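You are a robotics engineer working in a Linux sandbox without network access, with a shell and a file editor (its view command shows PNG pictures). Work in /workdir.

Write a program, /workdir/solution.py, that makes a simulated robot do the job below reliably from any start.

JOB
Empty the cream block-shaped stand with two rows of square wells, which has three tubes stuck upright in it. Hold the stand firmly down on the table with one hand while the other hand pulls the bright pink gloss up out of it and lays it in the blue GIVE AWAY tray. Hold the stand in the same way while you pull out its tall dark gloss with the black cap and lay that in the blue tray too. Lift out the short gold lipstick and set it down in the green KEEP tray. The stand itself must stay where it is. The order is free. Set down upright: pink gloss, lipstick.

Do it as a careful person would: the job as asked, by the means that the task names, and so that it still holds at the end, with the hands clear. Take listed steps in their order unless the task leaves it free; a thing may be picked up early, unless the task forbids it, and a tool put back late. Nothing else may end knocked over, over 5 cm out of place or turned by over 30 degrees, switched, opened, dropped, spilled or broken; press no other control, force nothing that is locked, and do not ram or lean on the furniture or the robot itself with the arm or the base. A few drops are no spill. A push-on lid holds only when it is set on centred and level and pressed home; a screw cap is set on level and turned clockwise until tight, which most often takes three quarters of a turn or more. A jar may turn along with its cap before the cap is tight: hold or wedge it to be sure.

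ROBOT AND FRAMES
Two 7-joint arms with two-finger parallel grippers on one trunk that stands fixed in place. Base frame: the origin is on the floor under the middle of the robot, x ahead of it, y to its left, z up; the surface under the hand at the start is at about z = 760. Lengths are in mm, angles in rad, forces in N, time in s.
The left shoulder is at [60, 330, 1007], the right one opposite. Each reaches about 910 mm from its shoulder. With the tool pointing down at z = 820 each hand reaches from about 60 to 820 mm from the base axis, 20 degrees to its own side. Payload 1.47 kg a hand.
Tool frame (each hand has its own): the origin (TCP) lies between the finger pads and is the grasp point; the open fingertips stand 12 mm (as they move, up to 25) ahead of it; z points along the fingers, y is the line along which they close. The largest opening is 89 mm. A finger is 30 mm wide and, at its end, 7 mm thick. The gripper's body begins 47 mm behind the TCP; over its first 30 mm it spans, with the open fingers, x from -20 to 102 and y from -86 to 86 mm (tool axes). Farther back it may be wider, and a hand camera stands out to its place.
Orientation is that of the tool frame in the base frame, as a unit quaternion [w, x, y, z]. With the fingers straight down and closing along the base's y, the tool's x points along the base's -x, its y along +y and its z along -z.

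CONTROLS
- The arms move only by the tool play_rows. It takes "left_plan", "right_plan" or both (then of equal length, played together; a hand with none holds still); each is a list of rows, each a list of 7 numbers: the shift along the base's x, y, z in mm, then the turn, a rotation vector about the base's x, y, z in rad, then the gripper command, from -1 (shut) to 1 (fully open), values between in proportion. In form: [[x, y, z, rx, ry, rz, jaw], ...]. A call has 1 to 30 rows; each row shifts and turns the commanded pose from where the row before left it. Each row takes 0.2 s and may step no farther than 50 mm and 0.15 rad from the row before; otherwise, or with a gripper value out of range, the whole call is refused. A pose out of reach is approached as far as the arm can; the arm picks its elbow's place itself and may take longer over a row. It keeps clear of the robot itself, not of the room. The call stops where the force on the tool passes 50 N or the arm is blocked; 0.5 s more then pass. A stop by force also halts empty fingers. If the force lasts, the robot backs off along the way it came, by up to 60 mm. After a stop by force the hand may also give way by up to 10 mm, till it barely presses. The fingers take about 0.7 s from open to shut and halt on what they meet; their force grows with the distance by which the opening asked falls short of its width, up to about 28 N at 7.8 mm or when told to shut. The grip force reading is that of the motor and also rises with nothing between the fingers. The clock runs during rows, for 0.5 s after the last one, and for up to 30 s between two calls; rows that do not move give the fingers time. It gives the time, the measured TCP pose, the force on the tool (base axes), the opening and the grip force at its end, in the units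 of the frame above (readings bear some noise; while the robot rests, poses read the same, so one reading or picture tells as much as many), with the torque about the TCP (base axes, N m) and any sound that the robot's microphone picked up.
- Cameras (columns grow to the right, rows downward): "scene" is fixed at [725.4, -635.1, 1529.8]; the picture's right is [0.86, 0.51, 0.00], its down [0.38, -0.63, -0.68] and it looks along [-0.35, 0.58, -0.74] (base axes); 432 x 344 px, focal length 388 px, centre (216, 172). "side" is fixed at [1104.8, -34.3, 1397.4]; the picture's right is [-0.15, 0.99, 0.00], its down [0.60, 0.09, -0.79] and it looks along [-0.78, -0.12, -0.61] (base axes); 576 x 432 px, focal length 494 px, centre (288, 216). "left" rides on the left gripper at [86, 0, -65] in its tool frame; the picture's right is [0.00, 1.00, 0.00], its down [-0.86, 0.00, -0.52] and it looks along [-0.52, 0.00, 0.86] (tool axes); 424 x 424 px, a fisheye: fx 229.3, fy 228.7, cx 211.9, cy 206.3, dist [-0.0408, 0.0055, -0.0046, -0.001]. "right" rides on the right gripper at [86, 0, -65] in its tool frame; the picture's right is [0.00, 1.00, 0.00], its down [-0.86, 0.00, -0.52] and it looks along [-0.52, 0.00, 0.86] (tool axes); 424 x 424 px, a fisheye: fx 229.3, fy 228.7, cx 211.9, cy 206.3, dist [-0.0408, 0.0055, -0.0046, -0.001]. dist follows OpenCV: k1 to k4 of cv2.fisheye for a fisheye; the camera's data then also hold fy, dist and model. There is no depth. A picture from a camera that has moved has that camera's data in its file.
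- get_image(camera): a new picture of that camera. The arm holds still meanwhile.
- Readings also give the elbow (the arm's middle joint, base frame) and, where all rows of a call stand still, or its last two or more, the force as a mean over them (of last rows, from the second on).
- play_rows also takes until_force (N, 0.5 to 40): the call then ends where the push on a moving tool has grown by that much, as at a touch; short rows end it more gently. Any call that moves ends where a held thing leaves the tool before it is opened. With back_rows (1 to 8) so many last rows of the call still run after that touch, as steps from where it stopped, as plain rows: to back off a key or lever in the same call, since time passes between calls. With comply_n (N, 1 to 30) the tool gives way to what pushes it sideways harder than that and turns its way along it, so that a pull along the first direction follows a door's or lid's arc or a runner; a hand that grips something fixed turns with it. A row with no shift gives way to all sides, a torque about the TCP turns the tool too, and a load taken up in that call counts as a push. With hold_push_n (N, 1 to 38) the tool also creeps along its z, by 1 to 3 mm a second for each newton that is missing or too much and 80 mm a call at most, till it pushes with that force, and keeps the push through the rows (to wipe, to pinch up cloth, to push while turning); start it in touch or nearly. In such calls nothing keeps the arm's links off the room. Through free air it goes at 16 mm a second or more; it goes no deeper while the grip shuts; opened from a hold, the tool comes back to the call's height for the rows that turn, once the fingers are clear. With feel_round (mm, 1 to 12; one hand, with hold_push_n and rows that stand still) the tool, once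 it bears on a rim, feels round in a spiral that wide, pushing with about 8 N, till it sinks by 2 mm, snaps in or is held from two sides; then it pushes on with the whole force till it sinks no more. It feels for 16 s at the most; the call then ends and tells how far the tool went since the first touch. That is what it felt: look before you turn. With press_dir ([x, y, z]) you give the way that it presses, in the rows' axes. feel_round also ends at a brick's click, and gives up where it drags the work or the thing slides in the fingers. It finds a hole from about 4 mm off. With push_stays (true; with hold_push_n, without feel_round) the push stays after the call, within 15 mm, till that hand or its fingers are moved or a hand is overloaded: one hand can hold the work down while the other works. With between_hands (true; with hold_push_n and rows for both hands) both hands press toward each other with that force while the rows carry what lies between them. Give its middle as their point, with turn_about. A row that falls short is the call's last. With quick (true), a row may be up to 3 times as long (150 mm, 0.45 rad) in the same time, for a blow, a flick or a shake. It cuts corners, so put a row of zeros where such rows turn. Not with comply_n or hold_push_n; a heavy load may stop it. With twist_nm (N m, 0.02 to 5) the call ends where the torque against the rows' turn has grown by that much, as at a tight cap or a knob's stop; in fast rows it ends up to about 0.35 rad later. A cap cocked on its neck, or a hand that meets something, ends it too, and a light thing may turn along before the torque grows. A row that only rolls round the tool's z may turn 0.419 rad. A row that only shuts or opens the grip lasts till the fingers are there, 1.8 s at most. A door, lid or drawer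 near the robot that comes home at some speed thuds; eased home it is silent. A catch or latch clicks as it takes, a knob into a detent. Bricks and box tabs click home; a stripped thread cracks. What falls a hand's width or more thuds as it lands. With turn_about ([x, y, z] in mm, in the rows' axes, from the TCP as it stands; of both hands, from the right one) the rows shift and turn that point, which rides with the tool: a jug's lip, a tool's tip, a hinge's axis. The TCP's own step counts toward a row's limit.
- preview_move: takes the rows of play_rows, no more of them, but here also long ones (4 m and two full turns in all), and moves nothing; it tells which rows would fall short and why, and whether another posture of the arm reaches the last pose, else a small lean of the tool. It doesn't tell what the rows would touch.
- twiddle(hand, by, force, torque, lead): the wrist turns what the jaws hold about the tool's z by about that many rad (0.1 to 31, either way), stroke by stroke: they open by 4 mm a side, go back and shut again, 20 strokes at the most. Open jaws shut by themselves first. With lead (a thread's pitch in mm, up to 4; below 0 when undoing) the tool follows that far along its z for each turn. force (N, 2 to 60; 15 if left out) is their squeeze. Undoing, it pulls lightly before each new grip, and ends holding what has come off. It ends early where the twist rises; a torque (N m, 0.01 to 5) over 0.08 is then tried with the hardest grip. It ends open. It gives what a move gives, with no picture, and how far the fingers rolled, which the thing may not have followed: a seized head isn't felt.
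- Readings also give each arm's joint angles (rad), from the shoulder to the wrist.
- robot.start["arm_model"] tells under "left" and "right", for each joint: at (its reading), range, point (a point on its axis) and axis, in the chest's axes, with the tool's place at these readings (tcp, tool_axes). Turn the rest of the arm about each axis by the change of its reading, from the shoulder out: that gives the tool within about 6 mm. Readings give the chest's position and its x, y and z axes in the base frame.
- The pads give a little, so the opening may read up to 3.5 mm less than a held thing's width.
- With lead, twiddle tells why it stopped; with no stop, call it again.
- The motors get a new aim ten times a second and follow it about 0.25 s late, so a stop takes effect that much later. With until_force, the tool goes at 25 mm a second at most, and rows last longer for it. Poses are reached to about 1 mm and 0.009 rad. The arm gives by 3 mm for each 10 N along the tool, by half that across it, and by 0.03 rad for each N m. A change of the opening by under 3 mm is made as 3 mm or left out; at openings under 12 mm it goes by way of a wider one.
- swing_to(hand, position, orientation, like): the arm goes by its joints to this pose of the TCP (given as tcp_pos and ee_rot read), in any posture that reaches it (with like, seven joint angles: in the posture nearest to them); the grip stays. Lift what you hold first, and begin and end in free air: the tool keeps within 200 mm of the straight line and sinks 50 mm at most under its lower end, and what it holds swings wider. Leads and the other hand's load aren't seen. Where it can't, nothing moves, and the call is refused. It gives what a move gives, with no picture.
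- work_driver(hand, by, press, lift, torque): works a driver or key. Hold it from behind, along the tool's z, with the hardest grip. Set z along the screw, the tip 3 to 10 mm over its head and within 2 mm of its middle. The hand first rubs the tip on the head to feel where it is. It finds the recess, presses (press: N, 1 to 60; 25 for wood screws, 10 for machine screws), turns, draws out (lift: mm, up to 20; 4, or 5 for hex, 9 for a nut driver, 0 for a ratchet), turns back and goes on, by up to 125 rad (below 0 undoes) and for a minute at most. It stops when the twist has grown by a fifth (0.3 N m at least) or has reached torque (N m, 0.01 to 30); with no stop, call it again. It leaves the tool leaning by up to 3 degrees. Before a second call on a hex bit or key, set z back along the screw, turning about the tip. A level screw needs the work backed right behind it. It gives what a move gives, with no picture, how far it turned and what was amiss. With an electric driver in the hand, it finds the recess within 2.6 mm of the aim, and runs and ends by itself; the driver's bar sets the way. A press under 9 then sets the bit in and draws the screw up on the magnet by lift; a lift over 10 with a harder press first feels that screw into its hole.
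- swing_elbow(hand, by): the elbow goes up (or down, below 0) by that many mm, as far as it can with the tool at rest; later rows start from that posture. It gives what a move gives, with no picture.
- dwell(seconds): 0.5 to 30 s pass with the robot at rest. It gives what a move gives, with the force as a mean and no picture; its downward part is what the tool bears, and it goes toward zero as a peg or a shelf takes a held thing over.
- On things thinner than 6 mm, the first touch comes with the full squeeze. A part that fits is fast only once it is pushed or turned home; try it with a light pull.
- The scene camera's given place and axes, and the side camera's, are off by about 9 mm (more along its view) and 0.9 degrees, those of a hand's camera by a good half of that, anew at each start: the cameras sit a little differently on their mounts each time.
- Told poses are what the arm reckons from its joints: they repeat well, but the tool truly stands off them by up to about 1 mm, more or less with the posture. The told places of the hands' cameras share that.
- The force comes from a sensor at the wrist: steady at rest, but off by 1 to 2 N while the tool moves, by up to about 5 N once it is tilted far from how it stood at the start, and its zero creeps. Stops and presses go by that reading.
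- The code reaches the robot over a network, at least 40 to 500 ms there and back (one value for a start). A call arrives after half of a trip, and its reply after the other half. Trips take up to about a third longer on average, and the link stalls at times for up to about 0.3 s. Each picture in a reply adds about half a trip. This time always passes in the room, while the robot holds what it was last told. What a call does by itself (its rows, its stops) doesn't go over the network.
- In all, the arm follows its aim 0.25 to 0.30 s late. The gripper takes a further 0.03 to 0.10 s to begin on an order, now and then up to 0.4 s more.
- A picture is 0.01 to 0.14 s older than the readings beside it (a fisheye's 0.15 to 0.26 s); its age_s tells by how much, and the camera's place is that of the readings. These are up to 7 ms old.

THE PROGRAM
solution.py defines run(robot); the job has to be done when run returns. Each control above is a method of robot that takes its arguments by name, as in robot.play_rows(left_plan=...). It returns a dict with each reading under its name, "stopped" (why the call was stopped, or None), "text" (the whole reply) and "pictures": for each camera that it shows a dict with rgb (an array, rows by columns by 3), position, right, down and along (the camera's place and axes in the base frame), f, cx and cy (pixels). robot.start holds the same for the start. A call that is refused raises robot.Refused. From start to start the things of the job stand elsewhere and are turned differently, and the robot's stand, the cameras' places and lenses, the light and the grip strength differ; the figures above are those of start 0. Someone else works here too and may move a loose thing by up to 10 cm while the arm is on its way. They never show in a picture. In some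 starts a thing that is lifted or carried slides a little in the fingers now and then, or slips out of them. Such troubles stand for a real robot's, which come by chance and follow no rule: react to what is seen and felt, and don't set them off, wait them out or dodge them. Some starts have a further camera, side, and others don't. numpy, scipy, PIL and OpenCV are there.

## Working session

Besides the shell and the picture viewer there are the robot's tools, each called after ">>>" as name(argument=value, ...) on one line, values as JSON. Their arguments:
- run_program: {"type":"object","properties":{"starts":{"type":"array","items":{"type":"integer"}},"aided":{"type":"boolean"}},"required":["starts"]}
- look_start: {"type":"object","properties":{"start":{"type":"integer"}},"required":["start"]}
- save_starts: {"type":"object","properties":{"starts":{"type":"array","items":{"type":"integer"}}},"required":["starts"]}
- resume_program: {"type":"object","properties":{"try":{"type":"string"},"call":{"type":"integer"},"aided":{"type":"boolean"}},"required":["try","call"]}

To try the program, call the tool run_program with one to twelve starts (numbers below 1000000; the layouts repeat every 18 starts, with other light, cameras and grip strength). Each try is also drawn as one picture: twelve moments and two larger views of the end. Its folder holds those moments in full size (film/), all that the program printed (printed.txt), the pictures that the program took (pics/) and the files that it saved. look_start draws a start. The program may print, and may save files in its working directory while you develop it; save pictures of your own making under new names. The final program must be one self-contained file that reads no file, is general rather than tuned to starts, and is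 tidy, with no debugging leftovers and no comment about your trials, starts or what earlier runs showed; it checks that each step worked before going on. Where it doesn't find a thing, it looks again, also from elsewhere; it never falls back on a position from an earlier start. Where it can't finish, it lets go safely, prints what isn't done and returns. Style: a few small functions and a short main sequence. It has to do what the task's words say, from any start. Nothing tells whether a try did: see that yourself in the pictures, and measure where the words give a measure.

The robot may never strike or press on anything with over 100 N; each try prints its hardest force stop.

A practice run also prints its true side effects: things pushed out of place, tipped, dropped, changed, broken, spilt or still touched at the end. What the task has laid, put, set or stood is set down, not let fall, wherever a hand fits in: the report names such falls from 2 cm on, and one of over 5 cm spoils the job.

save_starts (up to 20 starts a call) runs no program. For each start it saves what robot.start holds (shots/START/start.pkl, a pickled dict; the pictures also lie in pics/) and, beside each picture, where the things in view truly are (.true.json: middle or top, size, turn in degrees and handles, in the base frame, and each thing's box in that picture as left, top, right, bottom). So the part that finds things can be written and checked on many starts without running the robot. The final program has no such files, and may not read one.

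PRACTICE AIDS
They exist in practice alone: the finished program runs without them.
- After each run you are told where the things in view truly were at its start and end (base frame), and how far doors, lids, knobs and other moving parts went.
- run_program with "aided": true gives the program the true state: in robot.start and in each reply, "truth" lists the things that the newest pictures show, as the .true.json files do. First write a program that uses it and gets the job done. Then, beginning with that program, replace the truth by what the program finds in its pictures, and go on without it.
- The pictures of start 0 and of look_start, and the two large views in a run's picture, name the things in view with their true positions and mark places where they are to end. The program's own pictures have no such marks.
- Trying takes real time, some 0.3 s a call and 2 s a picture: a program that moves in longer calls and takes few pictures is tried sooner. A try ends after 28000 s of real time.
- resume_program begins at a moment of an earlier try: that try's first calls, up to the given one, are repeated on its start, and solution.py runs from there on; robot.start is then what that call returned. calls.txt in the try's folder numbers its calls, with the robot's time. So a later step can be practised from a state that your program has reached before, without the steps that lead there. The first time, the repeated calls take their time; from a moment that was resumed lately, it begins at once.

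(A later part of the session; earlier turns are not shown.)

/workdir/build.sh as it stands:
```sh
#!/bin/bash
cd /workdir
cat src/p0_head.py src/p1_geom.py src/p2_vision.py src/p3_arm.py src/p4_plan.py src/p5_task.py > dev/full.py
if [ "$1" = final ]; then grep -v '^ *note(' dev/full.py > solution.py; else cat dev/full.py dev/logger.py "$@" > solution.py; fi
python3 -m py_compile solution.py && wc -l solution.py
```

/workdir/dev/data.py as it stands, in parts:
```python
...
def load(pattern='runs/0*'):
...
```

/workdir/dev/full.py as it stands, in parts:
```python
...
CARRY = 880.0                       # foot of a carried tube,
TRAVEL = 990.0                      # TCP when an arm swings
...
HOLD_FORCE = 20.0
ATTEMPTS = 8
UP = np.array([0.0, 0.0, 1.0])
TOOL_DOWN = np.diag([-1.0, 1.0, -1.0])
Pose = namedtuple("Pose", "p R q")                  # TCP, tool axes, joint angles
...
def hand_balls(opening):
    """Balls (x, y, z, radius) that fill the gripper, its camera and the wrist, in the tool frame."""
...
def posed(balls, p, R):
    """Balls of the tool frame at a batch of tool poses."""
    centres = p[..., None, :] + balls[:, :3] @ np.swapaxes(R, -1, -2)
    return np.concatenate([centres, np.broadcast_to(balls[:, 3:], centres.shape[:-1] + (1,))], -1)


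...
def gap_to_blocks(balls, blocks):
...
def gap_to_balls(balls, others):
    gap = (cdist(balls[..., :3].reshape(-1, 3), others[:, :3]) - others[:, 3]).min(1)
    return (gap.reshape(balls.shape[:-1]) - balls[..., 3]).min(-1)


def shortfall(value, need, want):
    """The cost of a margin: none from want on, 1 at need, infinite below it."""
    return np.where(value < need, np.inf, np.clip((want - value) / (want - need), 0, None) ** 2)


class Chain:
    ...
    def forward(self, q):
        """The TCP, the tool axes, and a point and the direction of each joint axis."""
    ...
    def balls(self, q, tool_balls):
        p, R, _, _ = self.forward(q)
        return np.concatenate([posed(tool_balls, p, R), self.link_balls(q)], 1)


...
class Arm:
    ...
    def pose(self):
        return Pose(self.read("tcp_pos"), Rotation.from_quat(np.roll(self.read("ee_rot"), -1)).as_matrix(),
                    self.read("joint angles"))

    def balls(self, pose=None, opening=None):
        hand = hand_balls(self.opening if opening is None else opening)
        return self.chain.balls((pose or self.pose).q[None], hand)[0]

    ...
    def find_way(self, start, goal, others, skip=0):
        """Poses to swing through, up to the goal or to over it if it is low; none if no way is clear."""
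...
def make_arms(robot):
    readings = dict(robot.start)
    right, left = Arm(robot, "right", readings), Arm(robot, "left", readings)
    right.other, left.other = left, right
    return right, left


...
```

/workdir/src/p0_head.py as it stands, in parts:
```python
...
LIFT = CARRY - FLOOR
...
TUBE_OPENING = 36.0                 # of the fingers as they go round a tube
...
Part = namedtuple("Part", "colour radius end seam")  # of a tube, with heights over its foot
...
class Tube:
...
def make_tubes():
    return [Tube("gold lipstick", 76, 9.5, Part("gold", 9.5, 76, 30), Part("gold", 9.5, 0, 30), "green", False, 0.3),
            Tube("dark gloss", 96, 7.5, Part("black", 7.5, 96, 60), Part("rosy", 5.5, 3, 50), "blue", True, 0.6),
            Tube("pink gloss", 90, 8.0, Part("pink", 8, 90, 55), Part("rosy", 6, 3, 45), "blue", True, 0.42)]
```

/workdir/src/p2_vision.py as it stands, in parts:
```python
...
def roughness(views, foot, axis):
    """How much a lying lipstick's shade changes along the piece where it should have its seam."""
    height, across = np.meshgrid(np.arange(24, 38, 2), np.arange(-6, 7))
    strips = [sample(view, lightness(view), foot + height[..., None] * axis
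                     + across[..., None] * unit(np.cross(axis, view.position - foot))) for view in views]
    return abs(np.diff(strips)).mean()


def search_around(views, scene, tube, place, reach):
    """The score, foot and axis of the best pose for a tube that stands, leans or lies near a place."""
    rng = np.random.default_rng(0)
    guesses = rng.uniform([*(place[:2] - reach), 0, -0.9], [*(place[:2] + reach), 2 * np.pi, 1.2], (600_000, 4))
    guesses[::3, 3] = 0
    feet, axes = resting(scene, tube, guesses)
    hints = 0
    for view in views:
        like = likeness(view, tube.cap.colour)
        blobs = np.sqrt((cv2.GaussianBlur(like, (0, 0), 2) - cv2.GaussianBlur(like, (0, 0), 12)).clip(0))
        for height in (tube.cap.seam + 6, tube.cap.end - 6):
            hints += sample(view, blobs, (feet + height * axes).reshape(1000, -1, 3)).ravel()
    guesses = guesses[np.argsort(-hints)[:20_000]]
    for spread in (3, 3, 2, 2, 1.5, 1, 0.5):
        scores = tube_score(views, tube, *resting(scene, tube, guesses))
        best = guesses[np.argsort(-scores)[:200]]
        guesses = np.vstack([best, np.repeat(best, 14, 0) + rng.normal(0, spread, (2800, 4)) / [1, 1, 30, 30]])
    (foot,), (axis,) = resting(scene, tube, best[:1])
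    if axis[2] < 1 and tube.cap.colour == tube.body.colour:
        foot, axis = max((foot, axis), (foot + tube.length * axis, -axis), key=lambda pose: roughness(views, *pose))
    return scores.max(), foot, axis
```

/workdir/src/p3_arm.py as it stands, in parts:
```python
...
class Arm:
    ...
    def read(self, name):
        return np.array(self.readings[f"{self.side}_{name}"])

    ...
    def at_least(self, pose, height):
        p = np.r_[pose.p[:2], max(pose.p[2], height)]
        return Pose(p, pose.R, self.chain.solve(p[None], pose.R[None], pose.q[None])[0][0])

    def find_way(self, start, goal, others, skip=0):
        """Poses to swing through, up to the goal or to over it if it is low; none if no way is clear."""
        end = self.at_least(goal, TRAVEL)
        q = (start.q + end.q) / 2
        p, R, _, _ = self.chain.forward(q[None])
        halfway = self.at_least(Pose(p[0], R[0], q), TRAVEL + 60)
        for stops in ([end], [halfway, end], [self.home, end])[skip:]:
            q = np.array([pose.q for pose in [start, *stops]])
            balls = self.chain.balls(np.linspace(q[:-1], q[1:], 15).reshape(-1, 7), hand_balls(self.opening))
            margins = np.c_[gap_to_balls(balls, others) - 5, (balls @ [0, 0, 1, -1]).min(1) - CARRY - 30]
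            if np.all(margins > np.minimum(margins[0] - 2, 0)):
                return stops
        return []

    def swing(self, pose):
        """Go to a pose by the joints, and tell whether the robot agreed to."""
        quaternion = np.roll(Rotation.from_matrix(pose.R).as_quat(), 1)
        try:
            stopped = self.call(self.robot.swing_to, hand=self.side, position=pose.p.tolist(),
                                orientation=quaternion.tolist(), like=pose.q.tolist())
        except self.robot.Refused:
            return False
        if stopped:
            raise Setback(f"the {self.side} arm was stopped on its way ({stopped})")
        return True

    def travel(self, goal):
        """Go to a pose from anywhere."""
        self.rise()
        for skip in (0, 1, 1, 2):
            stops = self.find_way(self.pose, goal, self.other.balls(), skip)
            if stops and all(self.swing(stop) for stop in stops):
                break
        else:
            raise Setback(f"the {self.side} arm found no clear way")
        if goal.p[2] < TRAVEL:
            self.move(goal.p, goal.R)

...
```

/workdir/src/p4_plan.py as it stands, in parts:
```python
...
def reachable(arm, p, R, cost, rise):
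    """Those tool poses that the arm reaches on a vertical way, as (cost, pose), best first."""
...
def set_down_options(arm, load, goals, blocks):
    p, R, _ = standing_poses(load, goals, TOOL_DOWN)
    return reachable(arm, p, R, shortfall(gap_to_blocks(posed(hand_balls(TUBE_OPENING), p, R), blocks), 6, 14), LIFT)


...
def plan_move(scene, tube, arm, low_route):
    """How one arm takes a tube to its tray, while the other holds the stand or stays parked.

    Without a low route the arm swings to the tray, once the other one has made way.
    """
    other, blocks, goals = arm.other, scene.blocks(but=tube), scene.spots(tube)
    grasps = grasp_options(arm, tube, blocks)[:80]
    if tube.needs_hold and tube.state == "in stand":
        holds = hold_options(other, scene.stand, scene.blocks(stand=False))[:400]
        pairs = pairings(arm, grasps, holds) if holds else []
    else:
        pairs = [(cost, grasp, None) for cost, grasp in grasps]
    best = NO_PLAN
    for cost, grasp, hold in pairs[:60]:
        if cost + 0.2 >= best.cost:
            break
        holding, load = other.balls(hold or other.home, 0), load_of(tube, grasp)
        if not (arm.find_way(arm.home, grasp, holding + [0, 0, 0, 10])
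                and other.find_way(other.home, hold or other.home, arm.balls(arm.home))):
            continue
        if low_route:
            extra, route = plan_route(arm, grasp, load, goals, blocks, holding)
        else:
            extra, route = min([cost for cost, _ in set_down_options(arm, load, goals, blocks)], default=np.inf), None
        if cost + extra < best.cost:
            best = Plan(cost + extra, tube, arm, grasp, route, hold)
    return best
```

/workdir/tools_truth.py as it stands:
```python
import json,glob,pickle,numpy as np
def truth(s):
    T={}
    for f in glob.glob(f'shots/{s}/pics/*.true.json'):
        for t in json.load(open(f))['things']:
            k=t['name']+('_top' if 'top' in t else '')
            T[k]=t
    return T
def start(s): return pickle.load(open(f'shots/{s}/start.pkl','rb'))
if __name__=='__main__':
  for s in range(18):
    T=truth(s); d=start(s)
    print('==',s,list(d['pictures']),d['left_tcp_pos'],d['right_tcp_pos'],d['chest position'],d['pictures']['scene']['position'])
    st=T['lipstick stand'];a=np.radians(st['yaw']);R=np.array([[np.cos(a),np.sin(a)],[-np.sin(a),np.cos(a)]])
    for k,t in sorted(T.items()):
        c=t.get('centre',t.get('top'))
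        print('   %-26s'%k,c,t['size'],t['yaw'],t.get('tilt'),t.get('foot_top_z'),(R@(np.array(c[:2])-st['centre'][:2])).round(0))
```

>>> run_program(starts=[40,41,42,44], aided=true)

```text
start 40: the program ran to its end; ended at 669 s after 311 calls; force stops 0; side effects: none; picture: runs/016_start40/film.png
truly, at the start (base frame, mm): lipstick stand middle [525.0, 80.0, 778.0], turned -64.0 degrees; fuchsia lip gloss middle [569.0, 23.0, 794.0], turned -19.0 degrees; give away tray top [495.0, -250.0, 764.0], turned 18.0 degrees; berry lip gloss middle [507.0, 149.0, 796.0], turned -94.0 degrees; scarlet lipstick middle [481.0, 136.0, 779.0], turned -84.0 degrees; keep tray top [665.0, -20.0, 764.0], turned -90.0 degrees; berry lip gloss wand middle [507.0, 149.0, 815.0], turned -94.0 degrees; scarlet lipstick cap middle [481.0, 136.0, 817.0], turned -84.0 degrees; fuchsia lip gloss wand middle [569.0, 23.0, 812.0], turned -19.0 degrees; give away tray middle [495.0, -250.0, 774.0], turned 18.0 degrees; nude lip gloss middle [679.0, -165.0, 767.0], turned -174.0 degrees; nude lip gloss wand middle [681.0, -184.0, 767.0], turned -174.0 degrees; keep tray middle [665.0, -20.0, 774.0], turned -90.0 degrees; peach mini lip gloss middle [740.0, 163.0, 767.0], turned -39.0 degrees; pink mini lip gloss middle [751.0, 153.0, 766.0], turned -39.0 degrees; peach mini lip gloss wand middle [750.0, 175.0, 767.0], turned -39.0 degrees
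truly, at the end (base frame, mm): lipstick stand middle [526.0, 78.0, 778.0], turned -64.0 degrees; fuchsia lip gloss middle [446.0, -264.0, 794.0], turned -19.0 degrees; give away tray top [495.0, -250.0, 764.0], turned 18.0 degrees; berry lip gloss middle [536.0, -235.0, 796.0], turned 86.0 degrees; scarlet lipstick middle [665.0, -14.0, 779.0], turned -174.0 degrees; keep tray top [665.0, -20.0, 764.0], turned -90.0 degrees; fuchsia lip gloss wand middle [446.0, -264.0, 812.0], turned -19.0 degrees; berry lip gloss wand middle [536.0, -235.0, 815.0], turned 86.0 degrees; give away tray middle [495.0, -250.0, 774.0], turned 18.0 degrees; glass of water middle [650.0, -550.0, 806.0], turned -90.0 degrees

BELIEF green [-55.17  -9.63   0.  ]
[92 188s] plan gold lipstick right 0.06 True
[97 196s] recheck right 0.94 [ 0.57 -0.24  0.  ]
[105 212s] tray look green 0.74 [54. 14.  0.]
Setback: the green tray has been moved. Looking again.
   TRUTH change 108 goldcap (array([ 328., -429., 1065.]), -114.0, 0) -> (array([ 476., -200., 1050.]), -113.0, 17)
   TRUTH change 111 goldcap (array([ 476., -200., 1049.]), -113.0, 17) -> (array([ 328., -430., 1065.]), -114.0, 0)
   TRUTH change 134 goldcap (array([512., 108., 975.]), 175.0, 0) -> (array([507.,  72., 981.]), -88.0, 9)
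   TRUTH change 137 goldcap (array([507.,  72., 981.]), -88.0, 9) -> (array([557.,  30., 976.]), 10.0, 0)
   TRUTH change 145 goldcap (array([ 453., -248., 1005.]), -119.0, 0) -> (array([592., -28., 996.]), -101.0, 9)
   TRUTH change 148 goldcap (array([592., -28., 997.]), -101.0, 9) -> (array([ 328., -430., 1065.]), -114.0, 0)
BELIEF blue [-11.46   3.55   0.16]
[152 306s] tray look green 0.65 [0.   2.   0.05]
[160 328s] plan pink gloss right 0.19 True
[165 344s] recheck left 0.88 [-1.55  0.3  -0.01]
[173 362s] recheck right 0.62 [ 2.36 -2.54  0.01]
[181 379s] tray look blue 0.77 [16.    2.    0.16]
[192 407s] plan dark gloss right 1.2 True
[196 430s] recheck left 1.0 [-1.13 -0.95 -0.01]
[204 448s] recheck right 0.88 [0.15 1.51 0.01]
[212 464s] tray look blue 0.57 [20.   10.    0.16]
Setback: the blue tray has been moved. Looking again.
   TRUTH change 214 darkcap (array([ 522., -226.,  975.]), -153.0, 0) -> (array([ 332., -429., 1064.]), 60.0, 30)
   TRUTH change 218 darkcap (array([ 332., -429., 1064.]), 60.0, 30) -> (array([ 481., -210., 1048.]), 75.0, 47)
   TRUTH change 221 darkcap (array([ 480., -209., 1049.]), 75.0, 47) -> (array([ 332., -429., 1064.]), 60.0, 30)
   TRUTH change 244 darkcap (array([511., 102., 974.]), -1.0, 30) -> (array([512.,  70., 980.]), 98.0, 38)
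   TRUTH change 247 darkcap (array([512.,  70., 980.]), 99.0, 38) -> (array([563.,  37., 974.]), -167.0, 30)
   TRUTH change 255 darkcap (array([ 452., -262., 1004.]), 64.0, 29) -> (array([599., -41., 996.]), 84.0, 38)
   TRUTH change 258 darkcap (array([599., -41., 996.]), 85.0, 38) -> (array([ 331., -429., 1064.]), 60.0, 29)
   TRUTH change 259 darkcap (array([ 331., -429., 1064.]), 60.0, 29) -> (array([ 536., -236.,  976.]), 87.0, 0)
[262 564s] tray look blue 0.41 [8. 0. 0.]
Done: the gold lipstick stands in the green tray.
Done: the dark gloss stands in the blue tray.
Done: the pink gloss stands in the blue tray.
cpu 137

start 41: the program ran to its end; ended at 514 s after 221 calls; force stops 0; side effects: none; picture: runs/016_start41/film.png
truly, at the start (base frame, mm): lipstick stand middle [655.0, 122.0, 778.0], turned 120.0 degrees; fuchsia lip gloss middle [607.0, 175.0, 794.0], turned 165.0 degrees; give away tray top [469.0, -224.0, 764.0], turned -64.0 degrees; berry lip gloss middle [678.0, 54.0, 796.0], turned 90.0 degrees; scarlet lipstick middle [703.0, 69.0, 779.0], turned 100.0 degrees; keep tray top [715.0, -70.0, 764.0], turned -90.0 degrees; give away tray middle [469.0, -224.0, 774.0], turned -64.0 degrees; fuchsia lip gloss wand middle [607.0, 175.0, 812.0], turned 165.0 degrees; berry lip gloss wand middle [678.0, 54.0, 815.0], turned 90.0 degrees; nude lip gloss middle [729.0, -215.0, 767.0], turned -174.0 degrees; keep tray middle [715.0, -70.0, 774.0], turned -90.0 degrees; nude lip gloss wand middle [731.0, -234.0, 767.0], turned -174.0 degrees; scarlet lipstick cap middle [703.0, 69.0, 817.0], turned 100.0 degrees
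truly, at the end (base frame, mm): lipstick stand middle [654.0, 121.0, 778.0], turned 120.0 degrees; fuchsia lip gloss middle [453.0, -186.0, 794.0], turned 135.0 degrees; give away tray top [469.0, -224.0, 764.0], turned -64.0 degrees; berry lip gloss middle [484.0, -263.0, 796.0], turned 91.0 degrees; scarlet lipstick middle [740.0, -53.0, 779.0], turned 101.0 degrees; keep tray top [715.0, -70.0, 764.0], turned -90.0 degrees; berry lip gloss wand middle [484.0, -263.0, 815.0], turned 91.0 degrees; fuchsia lip gloss wand middle [453.0, -186.0, 812.0], turned 135.0 degrees; give away tray middle [469.0, -224.0, 774.0], turned -64.0 degrees
BELIEF stand [ 24.5  -50.36   0.  ]
[43 84s] plan gold lipstick right 1.15 True
[49 118s] recheck right 0.62 [4.15 2.15 0.  ]
Setback: the gold lipstick is not between the fingers. Looking again.
BELIEF green [23.99 14.44  0.  ]
[95 210s] plan dark gloss right 1.18 True
[100 247s] recheck left 0.94 [-0.11  1.17  0.  ]
[109 265s] recheck right 0.75 [ 0.38 -1.19  0.  ]
[117 281s] tray look blue 0.61 [0. 6. 0.]
[128 307s] plan gold lipstick right 0.14 True
[133 316s] recheck right 0.94 [-0.35 -0.47 -0.  ]
[141 330s] tray look green 0.44 [24. 14.  0.]
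[149 350s] plan pink gloss right 1.57 True
[153 373s] recheck left 1.0 [-0.62 -0.02  0.  ]
[161 392s] recheck right 0.84 [-1.01 -0.03  0.  ]
[169 408s] tray look blue 0.57 [6. 2. 0.]
BELIEF blue [10.89 -5.05  0.  ]
Done: the gold lipstick stands in the green tray.
Done: the dark gloss stands in the blue tray.
Done: the pink gloss stands in the blue tray.
cpu 139

start 42: the program ran to its end; ended at 371 s after 153 calls; force stops 0; side effects: none; picture: runs/016_start42/film.png
truly, at the start (base frame, mm): lipstick stand middle [614.0, 147.0, 778.0], turned 154.0 degrees; fuchsia lip gloss middle [545.0, 165.0, 794.0], turned -161.0 degrees; give away tray top [493.0, -278.0, 764.0], turned -3.0 degrees; berry lip gloss middle [671.0, 104.0, 796.0], turned 124.0 degrees; keep tray top [715.0, -20.0, 764.0], turned -90.0 degrees; fuchsia lip gloss wand middle [545.0, 165.0, 812.0], turned -161.0 degrees; berry lip gloss wand middle [671.0, 104.0, 815.0], turned 124.0 degrees; scarlet lipstick cap middle [683.0, 129.0, 817.0], turned 134.0 degrees; give away tray middle [493.0, -278.0, 774.0], turned -3.0 degrees
truly, at the end (base frame, mm): lipstick stand middle [613.0, 147.0, 778.0], turned 154.0 degrees; fuchsia lip gloss middle [535.0, -282.0, 794.0], turned 169.0 degrees; give away tray top [493.0, -278.0, 764.0], turned -3.0 degrees; berry lip gloss middle [449.0, -277.0, 796.0], turned 154.0 degrees; keep tray top [715.0, -20.0, 764.0], turned -90.0 degrees; berry lip gloss wand middle [449.0, -277.0, 815.0], turned 154.0 degrees; fuchsia lip gloss wand middle [535.0, -282.0, 812.0], turned 169.0 degrees; give away tray middle [493.0, -278.0, 774.0], turned -3.0 degrees; nude lip gloss wand middle [731.0, -184.0, 767.0], turned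 -174.0 degrees; nude lip gloss middle [729.0, -165.0, 767.0], turned -174.0 degrees; glass of water middle [700.0, -550.0, 806.0], turned -90.0 degrees; clear lip gloss wand middle [803.0, -171.0, 767.0], turned 176.0 degrees; makeup brush middle [760.0, -440.0, 776.0], turned -10.0 degrees; keep tray middle [715.0, -20.0, 774.0], turned -90.0 degrees; coral lip gloss middle [817.0, -182.0, 767.0], turned -4.0 degrees; clear lip gloss middle [804.0, -152.0, 767.0], turned 176.0 degrees
BELIEF stand [79.89 -4.24  0.  ]
[43 92s] plan pink gloss right 0.7 True
[48 120s] recheck left 0.28 [ 7.99 -7.9  -0.01]
Setback: the stand has been moved. Looking again.
BELIEF green [ 95.45 -29.82   0.2 ]
[91 212s] plan pink gloss right 0.48 True
[95 222s] recheck left 0.97 [ 0.25 -0.87  0.  ]
[104 242s] recheck right 0.62 [-0.84  0.71 -0.  ]
[112 260s] tray look blue 0.58 [8. 0. 0.]
[123 289s] plan dark gloss right 1.41 True
[127 308s] recheck left 0.94 [0.37 0.25 0.  ]
[135 326s] recheck right 0.5 [ 0.24 -0.56  0.  ]
[143 343s] tray look blue 0.33 [8.   2.   0.05]
Setback: the right arm found no clear way. Looking again.
Setback: the right arm found no clear way. Looking again.
Setback: the right arm found no clear way. Looking again.
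Setback: the right arm found no clear way. Looking again.
Setback: the right arm found no clear way. Looking again.
Setback: the right arm found no clear way. Looking again.
Setback: the right arm found no clear way. Looking again.
Not done: the gold lipstick is in stand.
Done: the dark gloss stands in the blue tray.
Done: the pink gloss stands in the blue tray.
cpu 83

start 44: the program ran to its end; ended at 599 s after 268 calls; force stops 0; side effects: none; picture: runs/016_start44/film.png
truly, at the start (base frame, mm): lipstick stand middle [400.0, 151.0, 778.0], turned 118.0 degrees; fuchsia lip gloss middle [355.0, 206.0, 794.0], turned 163.0 degrees; give away tray top [459.0, -334.0, 764.0], turned 86.0 degrees; berry lip gloss middle [421.0, 83.0, 796.0], turned 88.0 degrees; keep tray top [551.0, 14.0, 764.0], turned -100.0 degrees; fuchsia lip gloss wand middle [355.0, 206.0, 812.0], turned 163.0 degrees; berry lip gloss wand middle [421.0, 83.0, 815.0], turned 88.0 degrees; scarlet lipstick cap middle [445.0, 96.0, 817.0], turned 98.0 degrees; give away tray middle [459.0, -334.0, 774.0], turned 86.0 degrees; keep tray middle [551.0, 14.0, 774.0], turned -100.0 degrees
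truly, at the end (base frame, mm): lipstick stand middle [401.0, 151.0, 778.0], turned 118.0 degrees; fuchsia lip gloss middle [463.0, -278.0, 794.0], turned 133.0 degrees; give away tray top [459.0, -334.0, 764.0], turned 86.0 degrees; berry lip gloss middle [456.0, -361.0, 796.0], turned 88.0 degrees; scarlet lipstick middle [551.0, 14.0, 779.0], turned 98.0 degrees; keep tray top [551.0, 14.0, 764.0], turned -100.0 degrees; berry lip gloss wand middle [456.0, -361.0, 815.0], turned 88.0 degrees; fuchsia lip gloss wand middle [463.0, -278.0, 812.0], turned 133.0 degrees; give away tray middle [459.0, -334.0, 774.0], turned 86.0 degrees; glass of water middle [600.0, -600.0, 806.0], turned -90.0 degrees
BELIEF stand [-4.11 11.27  0.  ]
[44 96s] plan gold lipstick right 0.0 True
[50 106s] recheck right 0.91 [  4.13 -11.35  -0.  ]
Setback: the stand has been moved. Looking again.
BELIEF green [35.78 43.08  0.  ]
[94 200s] plan gold lipstick right 0.07 True
[99 208s] recheck right 0.94 [-0.14  0.08 -0.  ]
[107 224s] tray look green 0.5 [38. 46.  0.]
Setback: the green tray has been moved. Looking again.
   TRUTH change 110 goldcap (array([ 329., -430., 1064.]), 68.0, 0) -> (array([ 477., -200., 1049.]), 69.0, 17)
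   TRUTH change 113 goldcap (array([ 478., -201., 1048.]), 69.0, 17) -> (array([ 329., -430., 1064.]), 68.0, 0)
BELIEF blue [ 1.06 11.95  0.  ]
[155 322s] tray look green 0.57 [2.   0.   0.05]
[163 343s] plan dark gloss right 0.19 True
[168 356s] recheck left 1.0 [ 1.81 -0.99 -0.01]
[176 374s] recheck right 0.69 [-1.94  0.5   0.01]
[184 392s] tray look blue 0.69 [ 0.   14.    0.05]
[195 420s] plan pink gloss right 1.17 True
[199 444s] recheck left 0.38 [ 3.71 -1.51 -0.01]
[207 463s] recheck right 0.88 [-3.15  2.51  0.01]
[215 482s] tray look blue 0.64 [ 8. 16.  0.]
Done: the gold lipstick stands in the green tray.
Done: the dark gloss stands in the blue tray.
Done: the pink gloss stands in the blue tray.
cpu 111
```

```bash
cd /workdir; python3 - <<'E'
import pickle,numpy as np
np.set_printoptions(precision=2, suppress=True, linewidth=220)
L=pickle.load(open('runs/016_start42/log.pkl','rb'))
n=0
for e in L:
    if e[0]!='note': n+=1
    if n>=140 and e[0]!='note' and 'left_tcp_pos' in e[2]:
        r=e[2]; print(n,e[0],list(e[1])[0],e[1].get('hand'),r['left_tcp_pos'],r['left_joint angles'],r['right_tcp_pos'],r['right_joint angles'])
E
cat dev/plantest.py
```

```text
140 play_rows right_plan None [593.0, 155.7, 823.6] [0.274, 0.34, 0.04, 2.178, 0.398, 0.298, 2.393] [665.3, 94.6, 965.2] [-0.255, 0.873, 0.995, 1.765, -0.258, -0.049, -0.588]
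141 play_rows right_plan None [593.0, 155.8, 823.6] [0.274, 0.34, 0.04, 2.178, 0.398, 0.298, 2.393] [449.2, -287.0, 964.6] [-1.808, 1.395, 1.702, 2.34, -0.37, 1.093, -1.304]
142 dwell seconds None [593.1, 155.8, 823.6] [0.274, 0.34, 0.04, 2.178, 0.398, 0.298, 2.393] [449.2, -286.8, 964.5] [-1.808, 1.395, 1.702, 2.34, -0.37, 1.093, -1.304]
144 play_rows right_plan None [593.1, 155.8, 823.6] [0.274, 0.34, 0.038, 2.178, 0.398, 0.298, 2.393] [449.3, -286.8, 878.5] [-1.791, 1.431, 1.484, 2.374, -0.485, 0.991, -1.421]
145 play_rows right_plan None [593.1, 155.9, 823.6] [0.274, 0.34, 0.038, 2.178, 0.398, 0.298, 2.393] [448.6, -286.8, 849.0] [-1.777, 1.443, 1.408, 2.372, -0.522, 0.958, -1.459]
146 play_rows right_plan None [593.2, 155.9, 823.6] [0.274, 0.34, 0.038, 2.178, 0.398, 0.298, 2.393] [449.4, -287.1, 849.3] [-1.775, 1.443, 1.408, 2.37, -0.522, 0.96, -1.461]
147 play_rows right_plan None [593.2, 155.9, 823.6] [0.274, 0.34, 0.038, 2.178, 0.398, 0.298, 2.393] [449.7, -285.8, 923.6] [-1.805, 1.405, 1.597, 2.367, -0.414, 1.037, -1.368]
148 dwell seconds None [593.2, 155.9, 823.6] [0.274, 0.34, 0.038, 2.178, 0.398, 0.298, 2.393] [449.6, -285.7, 923.6] [-1.805, 1.405, 1.597, 2.368, -0.414, 1.035, -1.368]
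150 play_rows right_plan None [593.2, 155.9, 823.6] [0.274, 0.34, 0.038, 2.178, 0.398, 0.298, 2.393] [449.7, -286.6, 989.9] [-1.808, 1.377, 1.756, 2.321, -0.321, 1.114, -1.288]
151 play_rows left_plan None [596.6, 154.1, 835.7] [0.29, 0.328, 0.014, 2.138, 0.368, 0.379, 2.421] [450.1, -286.5, 989.7] [-1.808, 1.377, 1.756, 2.32, -0.321, 1.114, -1.288]
152 play_rows left_plan None [596.9, 154.4, 989.4] [0.321, 0.089, -0.051, 1.977, 0.218, 0.771, 2.58] [450.1, -286.4, 989.7] [-1.808, 1.377, 1.756, 2.32, -0.321, 1.114, -1.288]
153 swing_to hand left [330.2, 430.0, 1079.4] [-0.333, -0.648, -0.016, 2.286, -0.007, 1.503, -0.349] [450.1, -286.4, 989.7] [-1.808, 1.377, 1.756, 2.32, -0.321, 1.114, -1.288]
import sys,time; sys.path[:0]=['.','dev']
from tools_truth import truth,start
from full import *
np.set_printoptions(precision=2,suppress=True,linewidth=170)
class Rb:
    def __init__(s,d): s.start=d
def desc(P):
    z=P.R[:,2]; return 'lean %2.0f az %4.0f camz %4.1f q%s'%(np.degrees(np.arccos(-z[2].clip(-1,1))),np.degrees(np.arctan2(-z[1],-z[0])),P.R[2,0],P.q.round(1))
def setup(n):
    d=start(n);T=truth(n);arms=make_arms(Rb(d));s=Scene()
    pl=lambda t:np.array([*t.get('centre',t.get('top'))[:2],np.radians(t['yaw'])])
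    s.stand=pl(T['lipstick stand']); s.trays={'blue':pl(T['give away tray_top']),'green':pl(T['keep tray_top'])}
    for t,w in zip(s.tubes,[(-70,-14),(-70,14),(70,14)]): t.foot=to_base(s.stand,w,FLOOR); t.axis=UP; t.state='in stand'
    return arms,s
def finish(b,s):
    d=b.route[-1] if b.route else set_down_options(b.arm,load_of(b.tube,b.grasp),s.spots(b.tube),s.blocks(but=b.tube))[0][1]; b.tube.foot=d.p+d.R@load_of(b.tube,b.grasp)[0,:3]; b.tube.axis=UP; b.tube.state='done'
if __name__=='__main__':
  for n in map(int,sys.argv[1:]):
    arms,s=setup(n); row=[]
    for a in arms: a.opening=TUBE_OPENING
    while s.having('in stand'):
        t0=time.time()
        try: b=choose_move(arms,s)
        except Setback: row.append('FAIL'); break
        exit_ok=not b.route or bool(b.arm.find_way(b.route[1],b.arm.home,b.arm.other.balls(b.hold or b.arm.other.home,0)))
        row.append('%s %s %.2f%s%s (%.0fs)'%(b.tube.name[:4],b.arm.side[0],b.cost,'' if b.route else ' EARLY','' if exit_ok else ' NOEXIT',time.time()-t0)); finish(b,s)
    print(n,' | '.join(row),flush=True)
```

View /workdir/runs/016_start42/film.png

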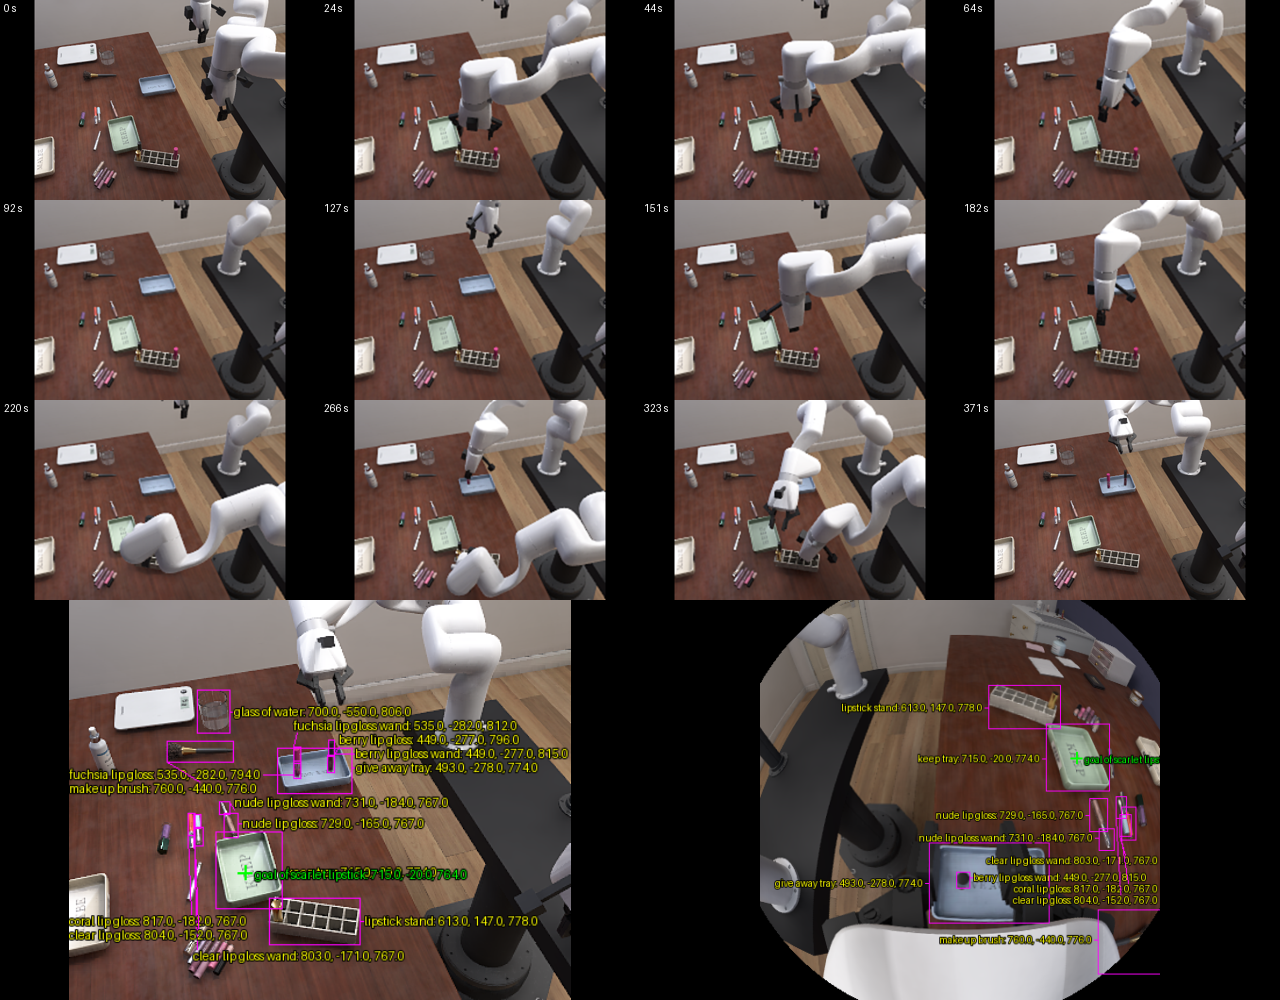

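```bash
cd /workdir; cat > dev/stuck.py <<'E'
import sys,pickle; sys.path[:0]=['.','dev']
from tools_truth import truth,start
from full import *
np.set_printoptions(precision=2,suppress=True,linewidth=200)
class Rb:
    def __init__(s,d): s.start=d
arms=make_arms(Rb(start(42))); a=arms[0]
L=pickle.load(open('runs/016_start42/log.pkl','rb'))
a.readings.update([e for e in L if e[0]!='note'][-1][2]); a.opening=36
q=np.linspace(a.pose.q,a.home.q,11)
print(a.chain.forward(q)[0].T)
b=a.chain.balls(q,hand_balls(36)); low=(b@[0,0,1,-1]); print(low.min(1), low.argmin(1), b.shape); print(gap_to_balls(b,a.other.balls()))
print(a.find_way(a.pose,a.home,a.other.balls()))
E
python3 dev/stuck.py
```

```text
[[ 450.23  423.3   388.75  358.56  339.91  334.36  338.59  346.32  350.61  346.02  330.  ]
 [-286.71 -258.99 -262.07 -289.49 -330.64 -373.97 -409.9  -432.76 -441.42 -438.72 -430.  ]
 [ 989.72  906.98  842.57  802.61  789.77  803.25  839.33  892.1   954.51 1019.33 1080.  ]]
[937.1  875.   806.69 766.38 754.8  767.11 804.35 859.72 925.13 937.1  937.1 ] [65  0  0  0  6  6  6  6  6 65 65] (11, 76, 4)
[508.41 508.41 508.41 508.41 508.41 508.41 507.   465.79 428.68 404.36 400.04]
[]
```

```bash
cd /workdir; python3 - <<'E'
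s=open('src/p3_arm.py').read()
old=s[s.index('    def find_way(self'):s.index('    def swing(self')]
new='''    def legs(self, start, end, count):
        """Split a swing into so many legs, and lift the stops between them so that it does not sag."""
        q = np.linspace(start.q, end.q, count + 1)
        p, R, _, _ = self.chain.forward(q)
        return [self.at_least(Pose(p[i], R[i], q[i]), TRAVEL + 60) for i in range(1, count)] + [end]

    def find_way(self, start, goal, others, counts=LEG_COUNTS):
        """Poses to swing through, up to the goal or to over it if it is low; none if no way is clear."""
        end = self.at_least(goal, TRAVEL)
        for count, corners in product(counts, ([start, end], [start, self.home, end])):
            stops = [stop for pair in zip(corners, corners[1:]) for stop in self.legs(*pair, count)]
            q = np.array([pose.q for pose in [start, *stops]])
            balls = self.chain.balls(np.linspace(q[:-1], q[1:], 15).reshape(-1, 7), hand_balls(self.opening))
            margins = np.c_[gap_to_balls(balls, others) - 5, (balls @ [0, 0, 1, -1]).min(1) - CARRY - 30]
            if np.all(margins > np.minimum(margins[0] - 2, 0)):
                return stops
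        return []

'''
s=s.replace(old,new)
s=s.replace('''        for skip in (0, 1, 1, 2):
            stops = self.find_way(self.pose, goal, self.other.balls(), skip)
''','''        for first in range(len(LEG_COUNTS)):
            stops = self.find_way(self.pose, goal, self.other.balls(), LEG_COUNTS[first:])
''')
open('src/p3_arm.py','w').write(s)
s=open('src/p0_head.py').read()
s=s.replace("ATTEMPTS = 8\n","LEG_COUNTS = (1, 2, 4, 8)           # into which a swing may be split\nATTEMPTS = 8\n")
open('src/p0_head.py','w').write(s)
E
./build.sh; python3 dev/stuck.py | tail -12 | cut -c1-200
cat > dev/parkall.py <<'E'
# every arm state seen in any log: can the arm get home with the other parked?
import sys,pickle,glob,collections; sys.path[:0]=['.','dev']
from tools_truth import truth,start
from full import *
np.set_printoptions(precision=2,suppress=True,linewidth=200)
class Rb:
    def __init__(s,d): s.start=d
C=collections.Counter()
for d in sorted(glob.glob('runs/01[0-9]_*')):
    try: L=pickle.load(open(d+'/log.pkl','rb'))
    except Exception: continue
    arms=make_arms(Rb(start(int(d.split('start')[1]))))
    for e in L:
        if e[0]!='play_rows': continue
        a=arms[int('left_plan' in e[1])]; a.readings.update(e[2]); a.opening=36
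        if a.pose.p[2]<985: continue
        w=a.find_way(a.pose,a.home,a.other.balls(a.other.home)); C[len(w)]+=1
        if not w or len(w)>2: print(d,a.side,a.pose.p,a.pose.q,len(w))
print(C)
E
OMP_NUM_THREADS=1 python3 dev/parkall.py
```

```text
1143 solution.py
 [ 989.72  906.98  842.57  802.61  789.77  803.25  839.33  892.1   954.51 1019.33 1080.  ]]
[937.1  875.   806.69 766.38 754.8  767.11 804.35 859.72 925.13 937.1  937.1 ] [65  0  0  0  6  6  6  6  6 65 65] (11, 76, 4)
[508.41 508.41 508.41 508.41 508.41 508.41 507.   465.79 428.68 404.36 400.04]
[Pose(p=array([ 372.53, -273.34, 1050.  ]), R=array([[ 0.43,  0.77, -0.47],
       [ 0.82, -0.11,  0.56],
       [ 0.38, -0.63, -0.68]]), q=array([-1.74,  0.7 ,  1.86,  2.04,  0.08,  1.7 , -0.92])), Pose(p=array([ 334.36, -373.97, 1050.  ]), R=array([[ 0.61,  0.51, -0.61],
       [ 0.74, -0.64,  0.21],
       [-0.29, -0.58, -0.77]]), q=array([-1.39, -0.2 ,  1.07,  1.92,  0.15,  2.02, -1.16])), Pose(p=array([ 349.29, -438.77, 1050.  ]), R=array([[ 0.85,  0.29, -0.44],
       [ 0.31, -0.95, -0.01],
       [-0.42, -0.13, -0.9 ]]), q=array([-0.73, -0.23,  0.42,  2.01, -0.06,  1.77, -0.66])), Pose(p=array([ 330., -430., 1080.]), R=array([[ 1., -0.,  0.],
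       [-0., -1.,  0.],
       [ 0.,  0., -1.]]), q=array([-0.35, -0.65, -0.  ,  2.29, -0.  ,  1.5 , -0.35]))]
runs/016_start42 right [ 449.7 -286.6  989.9] [-1.81  1.38  1.76  2.32 -0.32  1.11 -1.29] 4
Counter({1: 1148, 4: 1})
```

```bash
cd /workdir; ./build.sh final; awk 'length>115{print FILENAME": "FNR": "length}' solution.py; python3 -m pyflakes solution.py 2>&1 | head; python3 -m pycodestyle --max-line-length=120 solution.py 2>&1 | head -20; python3 - <<'E'
import ast,re
s=open('solution.py').read(); t=ast.parse(s)
names=[n.name for n in ast.walk(t) if isinstance(n,(ast.FunctionDef,ast.ClassDef))]
names+=[x.id for n in t.body if isinstance(n,ast.Assign) for x in n.targets if isinstance(x,ast.Name)]
names+=[a.asname or a.name for n in t.body if isinstance(n,(ast.Import,ast.ImportFrom)) for a in n.names]
for n in names:
    c=len(re.findall(r'\b'+n+r'\b',s))
    if c<2: print('unused',n)
print(sorted([(n.end_lineno-n.lineno+1,n.name) for n in ast.walk(t) if isinstance(n,ast.FunctionDef)])[-12:])
E
grep -n -B3 '^# ------' solution.py | cut -c1-90
```

```text
1086 solution.py
solution.py: 69: 117
solution.py: 460: 116
solution.py: 721: 117
solution.py: 788: 118
python3.13: No module named pyflakes
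python3.13: No module named pycodestyle
unused run
[(16, 'likeness'), (16, 'run'), (17, 'measure_stand'), (19, 'find_stand'), (19, 'solve'), (20, 'grasp_options'), (20, 'survey'), (21, 'search_around'), (23, 'take_tube'), (25, 'fit_stand'), (27, 'plan_move'), (27, 'plan_route')]
71-            Tube("pink gloss", 90, 8.0, Part("pink", 8, 90, 55), Part("rosy", 6, 3, 45)
72-
73-
74:# ---------------------------------------------------------------- geometry
--
214-        return np.concatenate([posed(tool_balls, p, R), self.link_balls(q)], 1)
215-
216-
217:# ---------------------------------------------------------------- vision
--
459-    if axis[2] < 1 and tube.cap.colour == tube.body.colour:
460-        foot, axis = max((foot, axis), (foot + tube.length * axis, -axis), key=lambda 
461-    return scores.max(), foot, axis
462:# ---------------------------------------------------------------- arms
--
640-    first.park()
641-
642-
643:# ---------------------------------------------------------------- planning
--
791-    return best
792-
793-
794:# ---------------------------------------------------------------- what lies where
--
935-    park_both(arms)
936-
937-
938:# ---------------------------------------------------------------- the steps
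```

```bash
cd /workdir; printf '\n\n' >> src/p2_vision.py; python3 - <<'E'
def sub(f,a,b):
    s=open(f).read(); assert s.count(a)==1,(f,a); open(f,'w').write(s.replace(a,b))
sub('src/p0_head.py','''    return [Tube("gold lipstick", 76, 9.5, Part("gold", 9.5, 76, 30), Part("gold", 9.5, 0, 30), "green", False, 0.3),
            Tube("dark gloss", 96, 7.5, Part("black", 7.5, 96, 60), Part("rosy", 5.5, 3, 50), "blue", True, 0.6),
            Tube("pink gloss", 90, 8.0, Part("pink", 8, 90, 55), Part("rosy", 6, 3, 45), "blue", True, 0.42)]
''','''    return [
        Tube("gold lipstick", 76, 9.5, Part("gold", 9.5, 76, 30), Part("gold", 9.5, 0, 30),
             tray="green", needs_hold=False, least_score=0.3),
        Tube("dark gloss", 96, 7.5, Part("black", 7.5, 96, 60), Part("rosy", 5.5, 3, 50),
             tray="blue", needs_hold=True, least_score=0.6),
        Tube("pink gloss", 90, 8.0, Part("pink", 8, 90, 55), Part("rosy", 6, 3, 45),
             tray="blue", needs_hold=True, least_score=0.42),
    ]
''')
sub('src/p2_vision.py','''        foot, axis = max((foot, axis), (foot + tube.length * axis, -axis), key=lambda pose: roughness(views, *pose))
''','''        either_way = (foot, axis), (foot + tube.length * axis, -axis)
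        foot, axis = max(either_way, key=lambda pose: roughness(views, *pose))
''')
sub('src/p4_plan.py','''    return reachable(arm, p, R, shortfall(gap_to_blocks(posed(hand_balls(TUBE_OPENING), p, R), blocks), 6, 14), LIFT)
''','''    gap = gap_to_blocks(posed(hand_balls(TUBE_OPENING), p, R), blocks)
    return reachable(arm, p, R, shortfall(gap, 6, 14), LIFT)
''')
sub('src/p4_plan.py','''            extra, route = min([cost for cost, _ in set_down_options(arm, load, goals, blocks)], default=np.inf), None
''','''            downs = set_down_options(arm, load, goals, blocks)
            extra, route = downs[0][0] if downs else np.inf, None
''')
E
./build.sh; OMP_NUM_THREADS=1 python3 dev/plantest.py 0 1 2 3 4 5 6 7 8 > /tmp/a.txt & OMP_NUM_THREADS=1 python3 dev/plantest.py 9 10 11 12 13 14 15 16 17; wait; cat /tmp/a.txt
```

```text
1153 solution.py
9 gold r 0.05 (0s) | dark r 0.26 (4s) | pink r 0.78 (21s)
10 gold r 0.00 (0s) | dark r 0.36 (3s) | pink r 0.96 (24s)
11 gold r 0.51 (0s) | dark r 0.80 (54s) | pink r 2.02 (28s)
12 gold r 0.05 (0s) | dark r 0.52 (4s) | pink r 0.39 (6s)
13 gold r 0.04 (0s) | dark r 0.41 (5s) | pink r 0.11 (5s)
14 gold r 0.23 (0s) | pink r 0.66 (56s) | dark l 0.14 EARLY (22s)
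15 gold r 0.05 (0s) | dark r 0.19 (5s) | pink r 0.19 (5s)
16 pink r 0.40 (6s) | gold l 0.36 (5s) | dark r 0.55 (5s)
17 gold r 0.00 (0s) | dark r 0.47 (4s) | pink r 0.13 (6s)
0 gold r 0.06 (0s) | dark r 0.51 (5s) | pink r 0.11 (5s)
1 gold r 0.05 (0s) | dark r 0.36 (4s) | pink r 0.13 (5s)
2 gold r 0.07 (1s) | dark r 0.38 (3s) | pink r 0.11 (5s)
3 gold r 0.00 (0s) | dark r 0.45 (4s) | pink r 0.12 (6s)
4 gold r 0.32 (1s) | pink r 0.19 (11s) | dark r 2.09 (21s)
5 dark r 1.12 (35s) | gold r 0.13 (0s) | pink r 1.63 (23s)
6 pink r 0.35 (5s) | gold l 0.59 (4s) | dark r 0.41 (5s)
7 pink r 1.60 NOEXIT (31s) | dark r 2.00 (6s) | gold r 0.13 (0s)
8 gold r 0.00 (0s) | dark r 0.19 (5s) | pink r 1.00 (22s)
```

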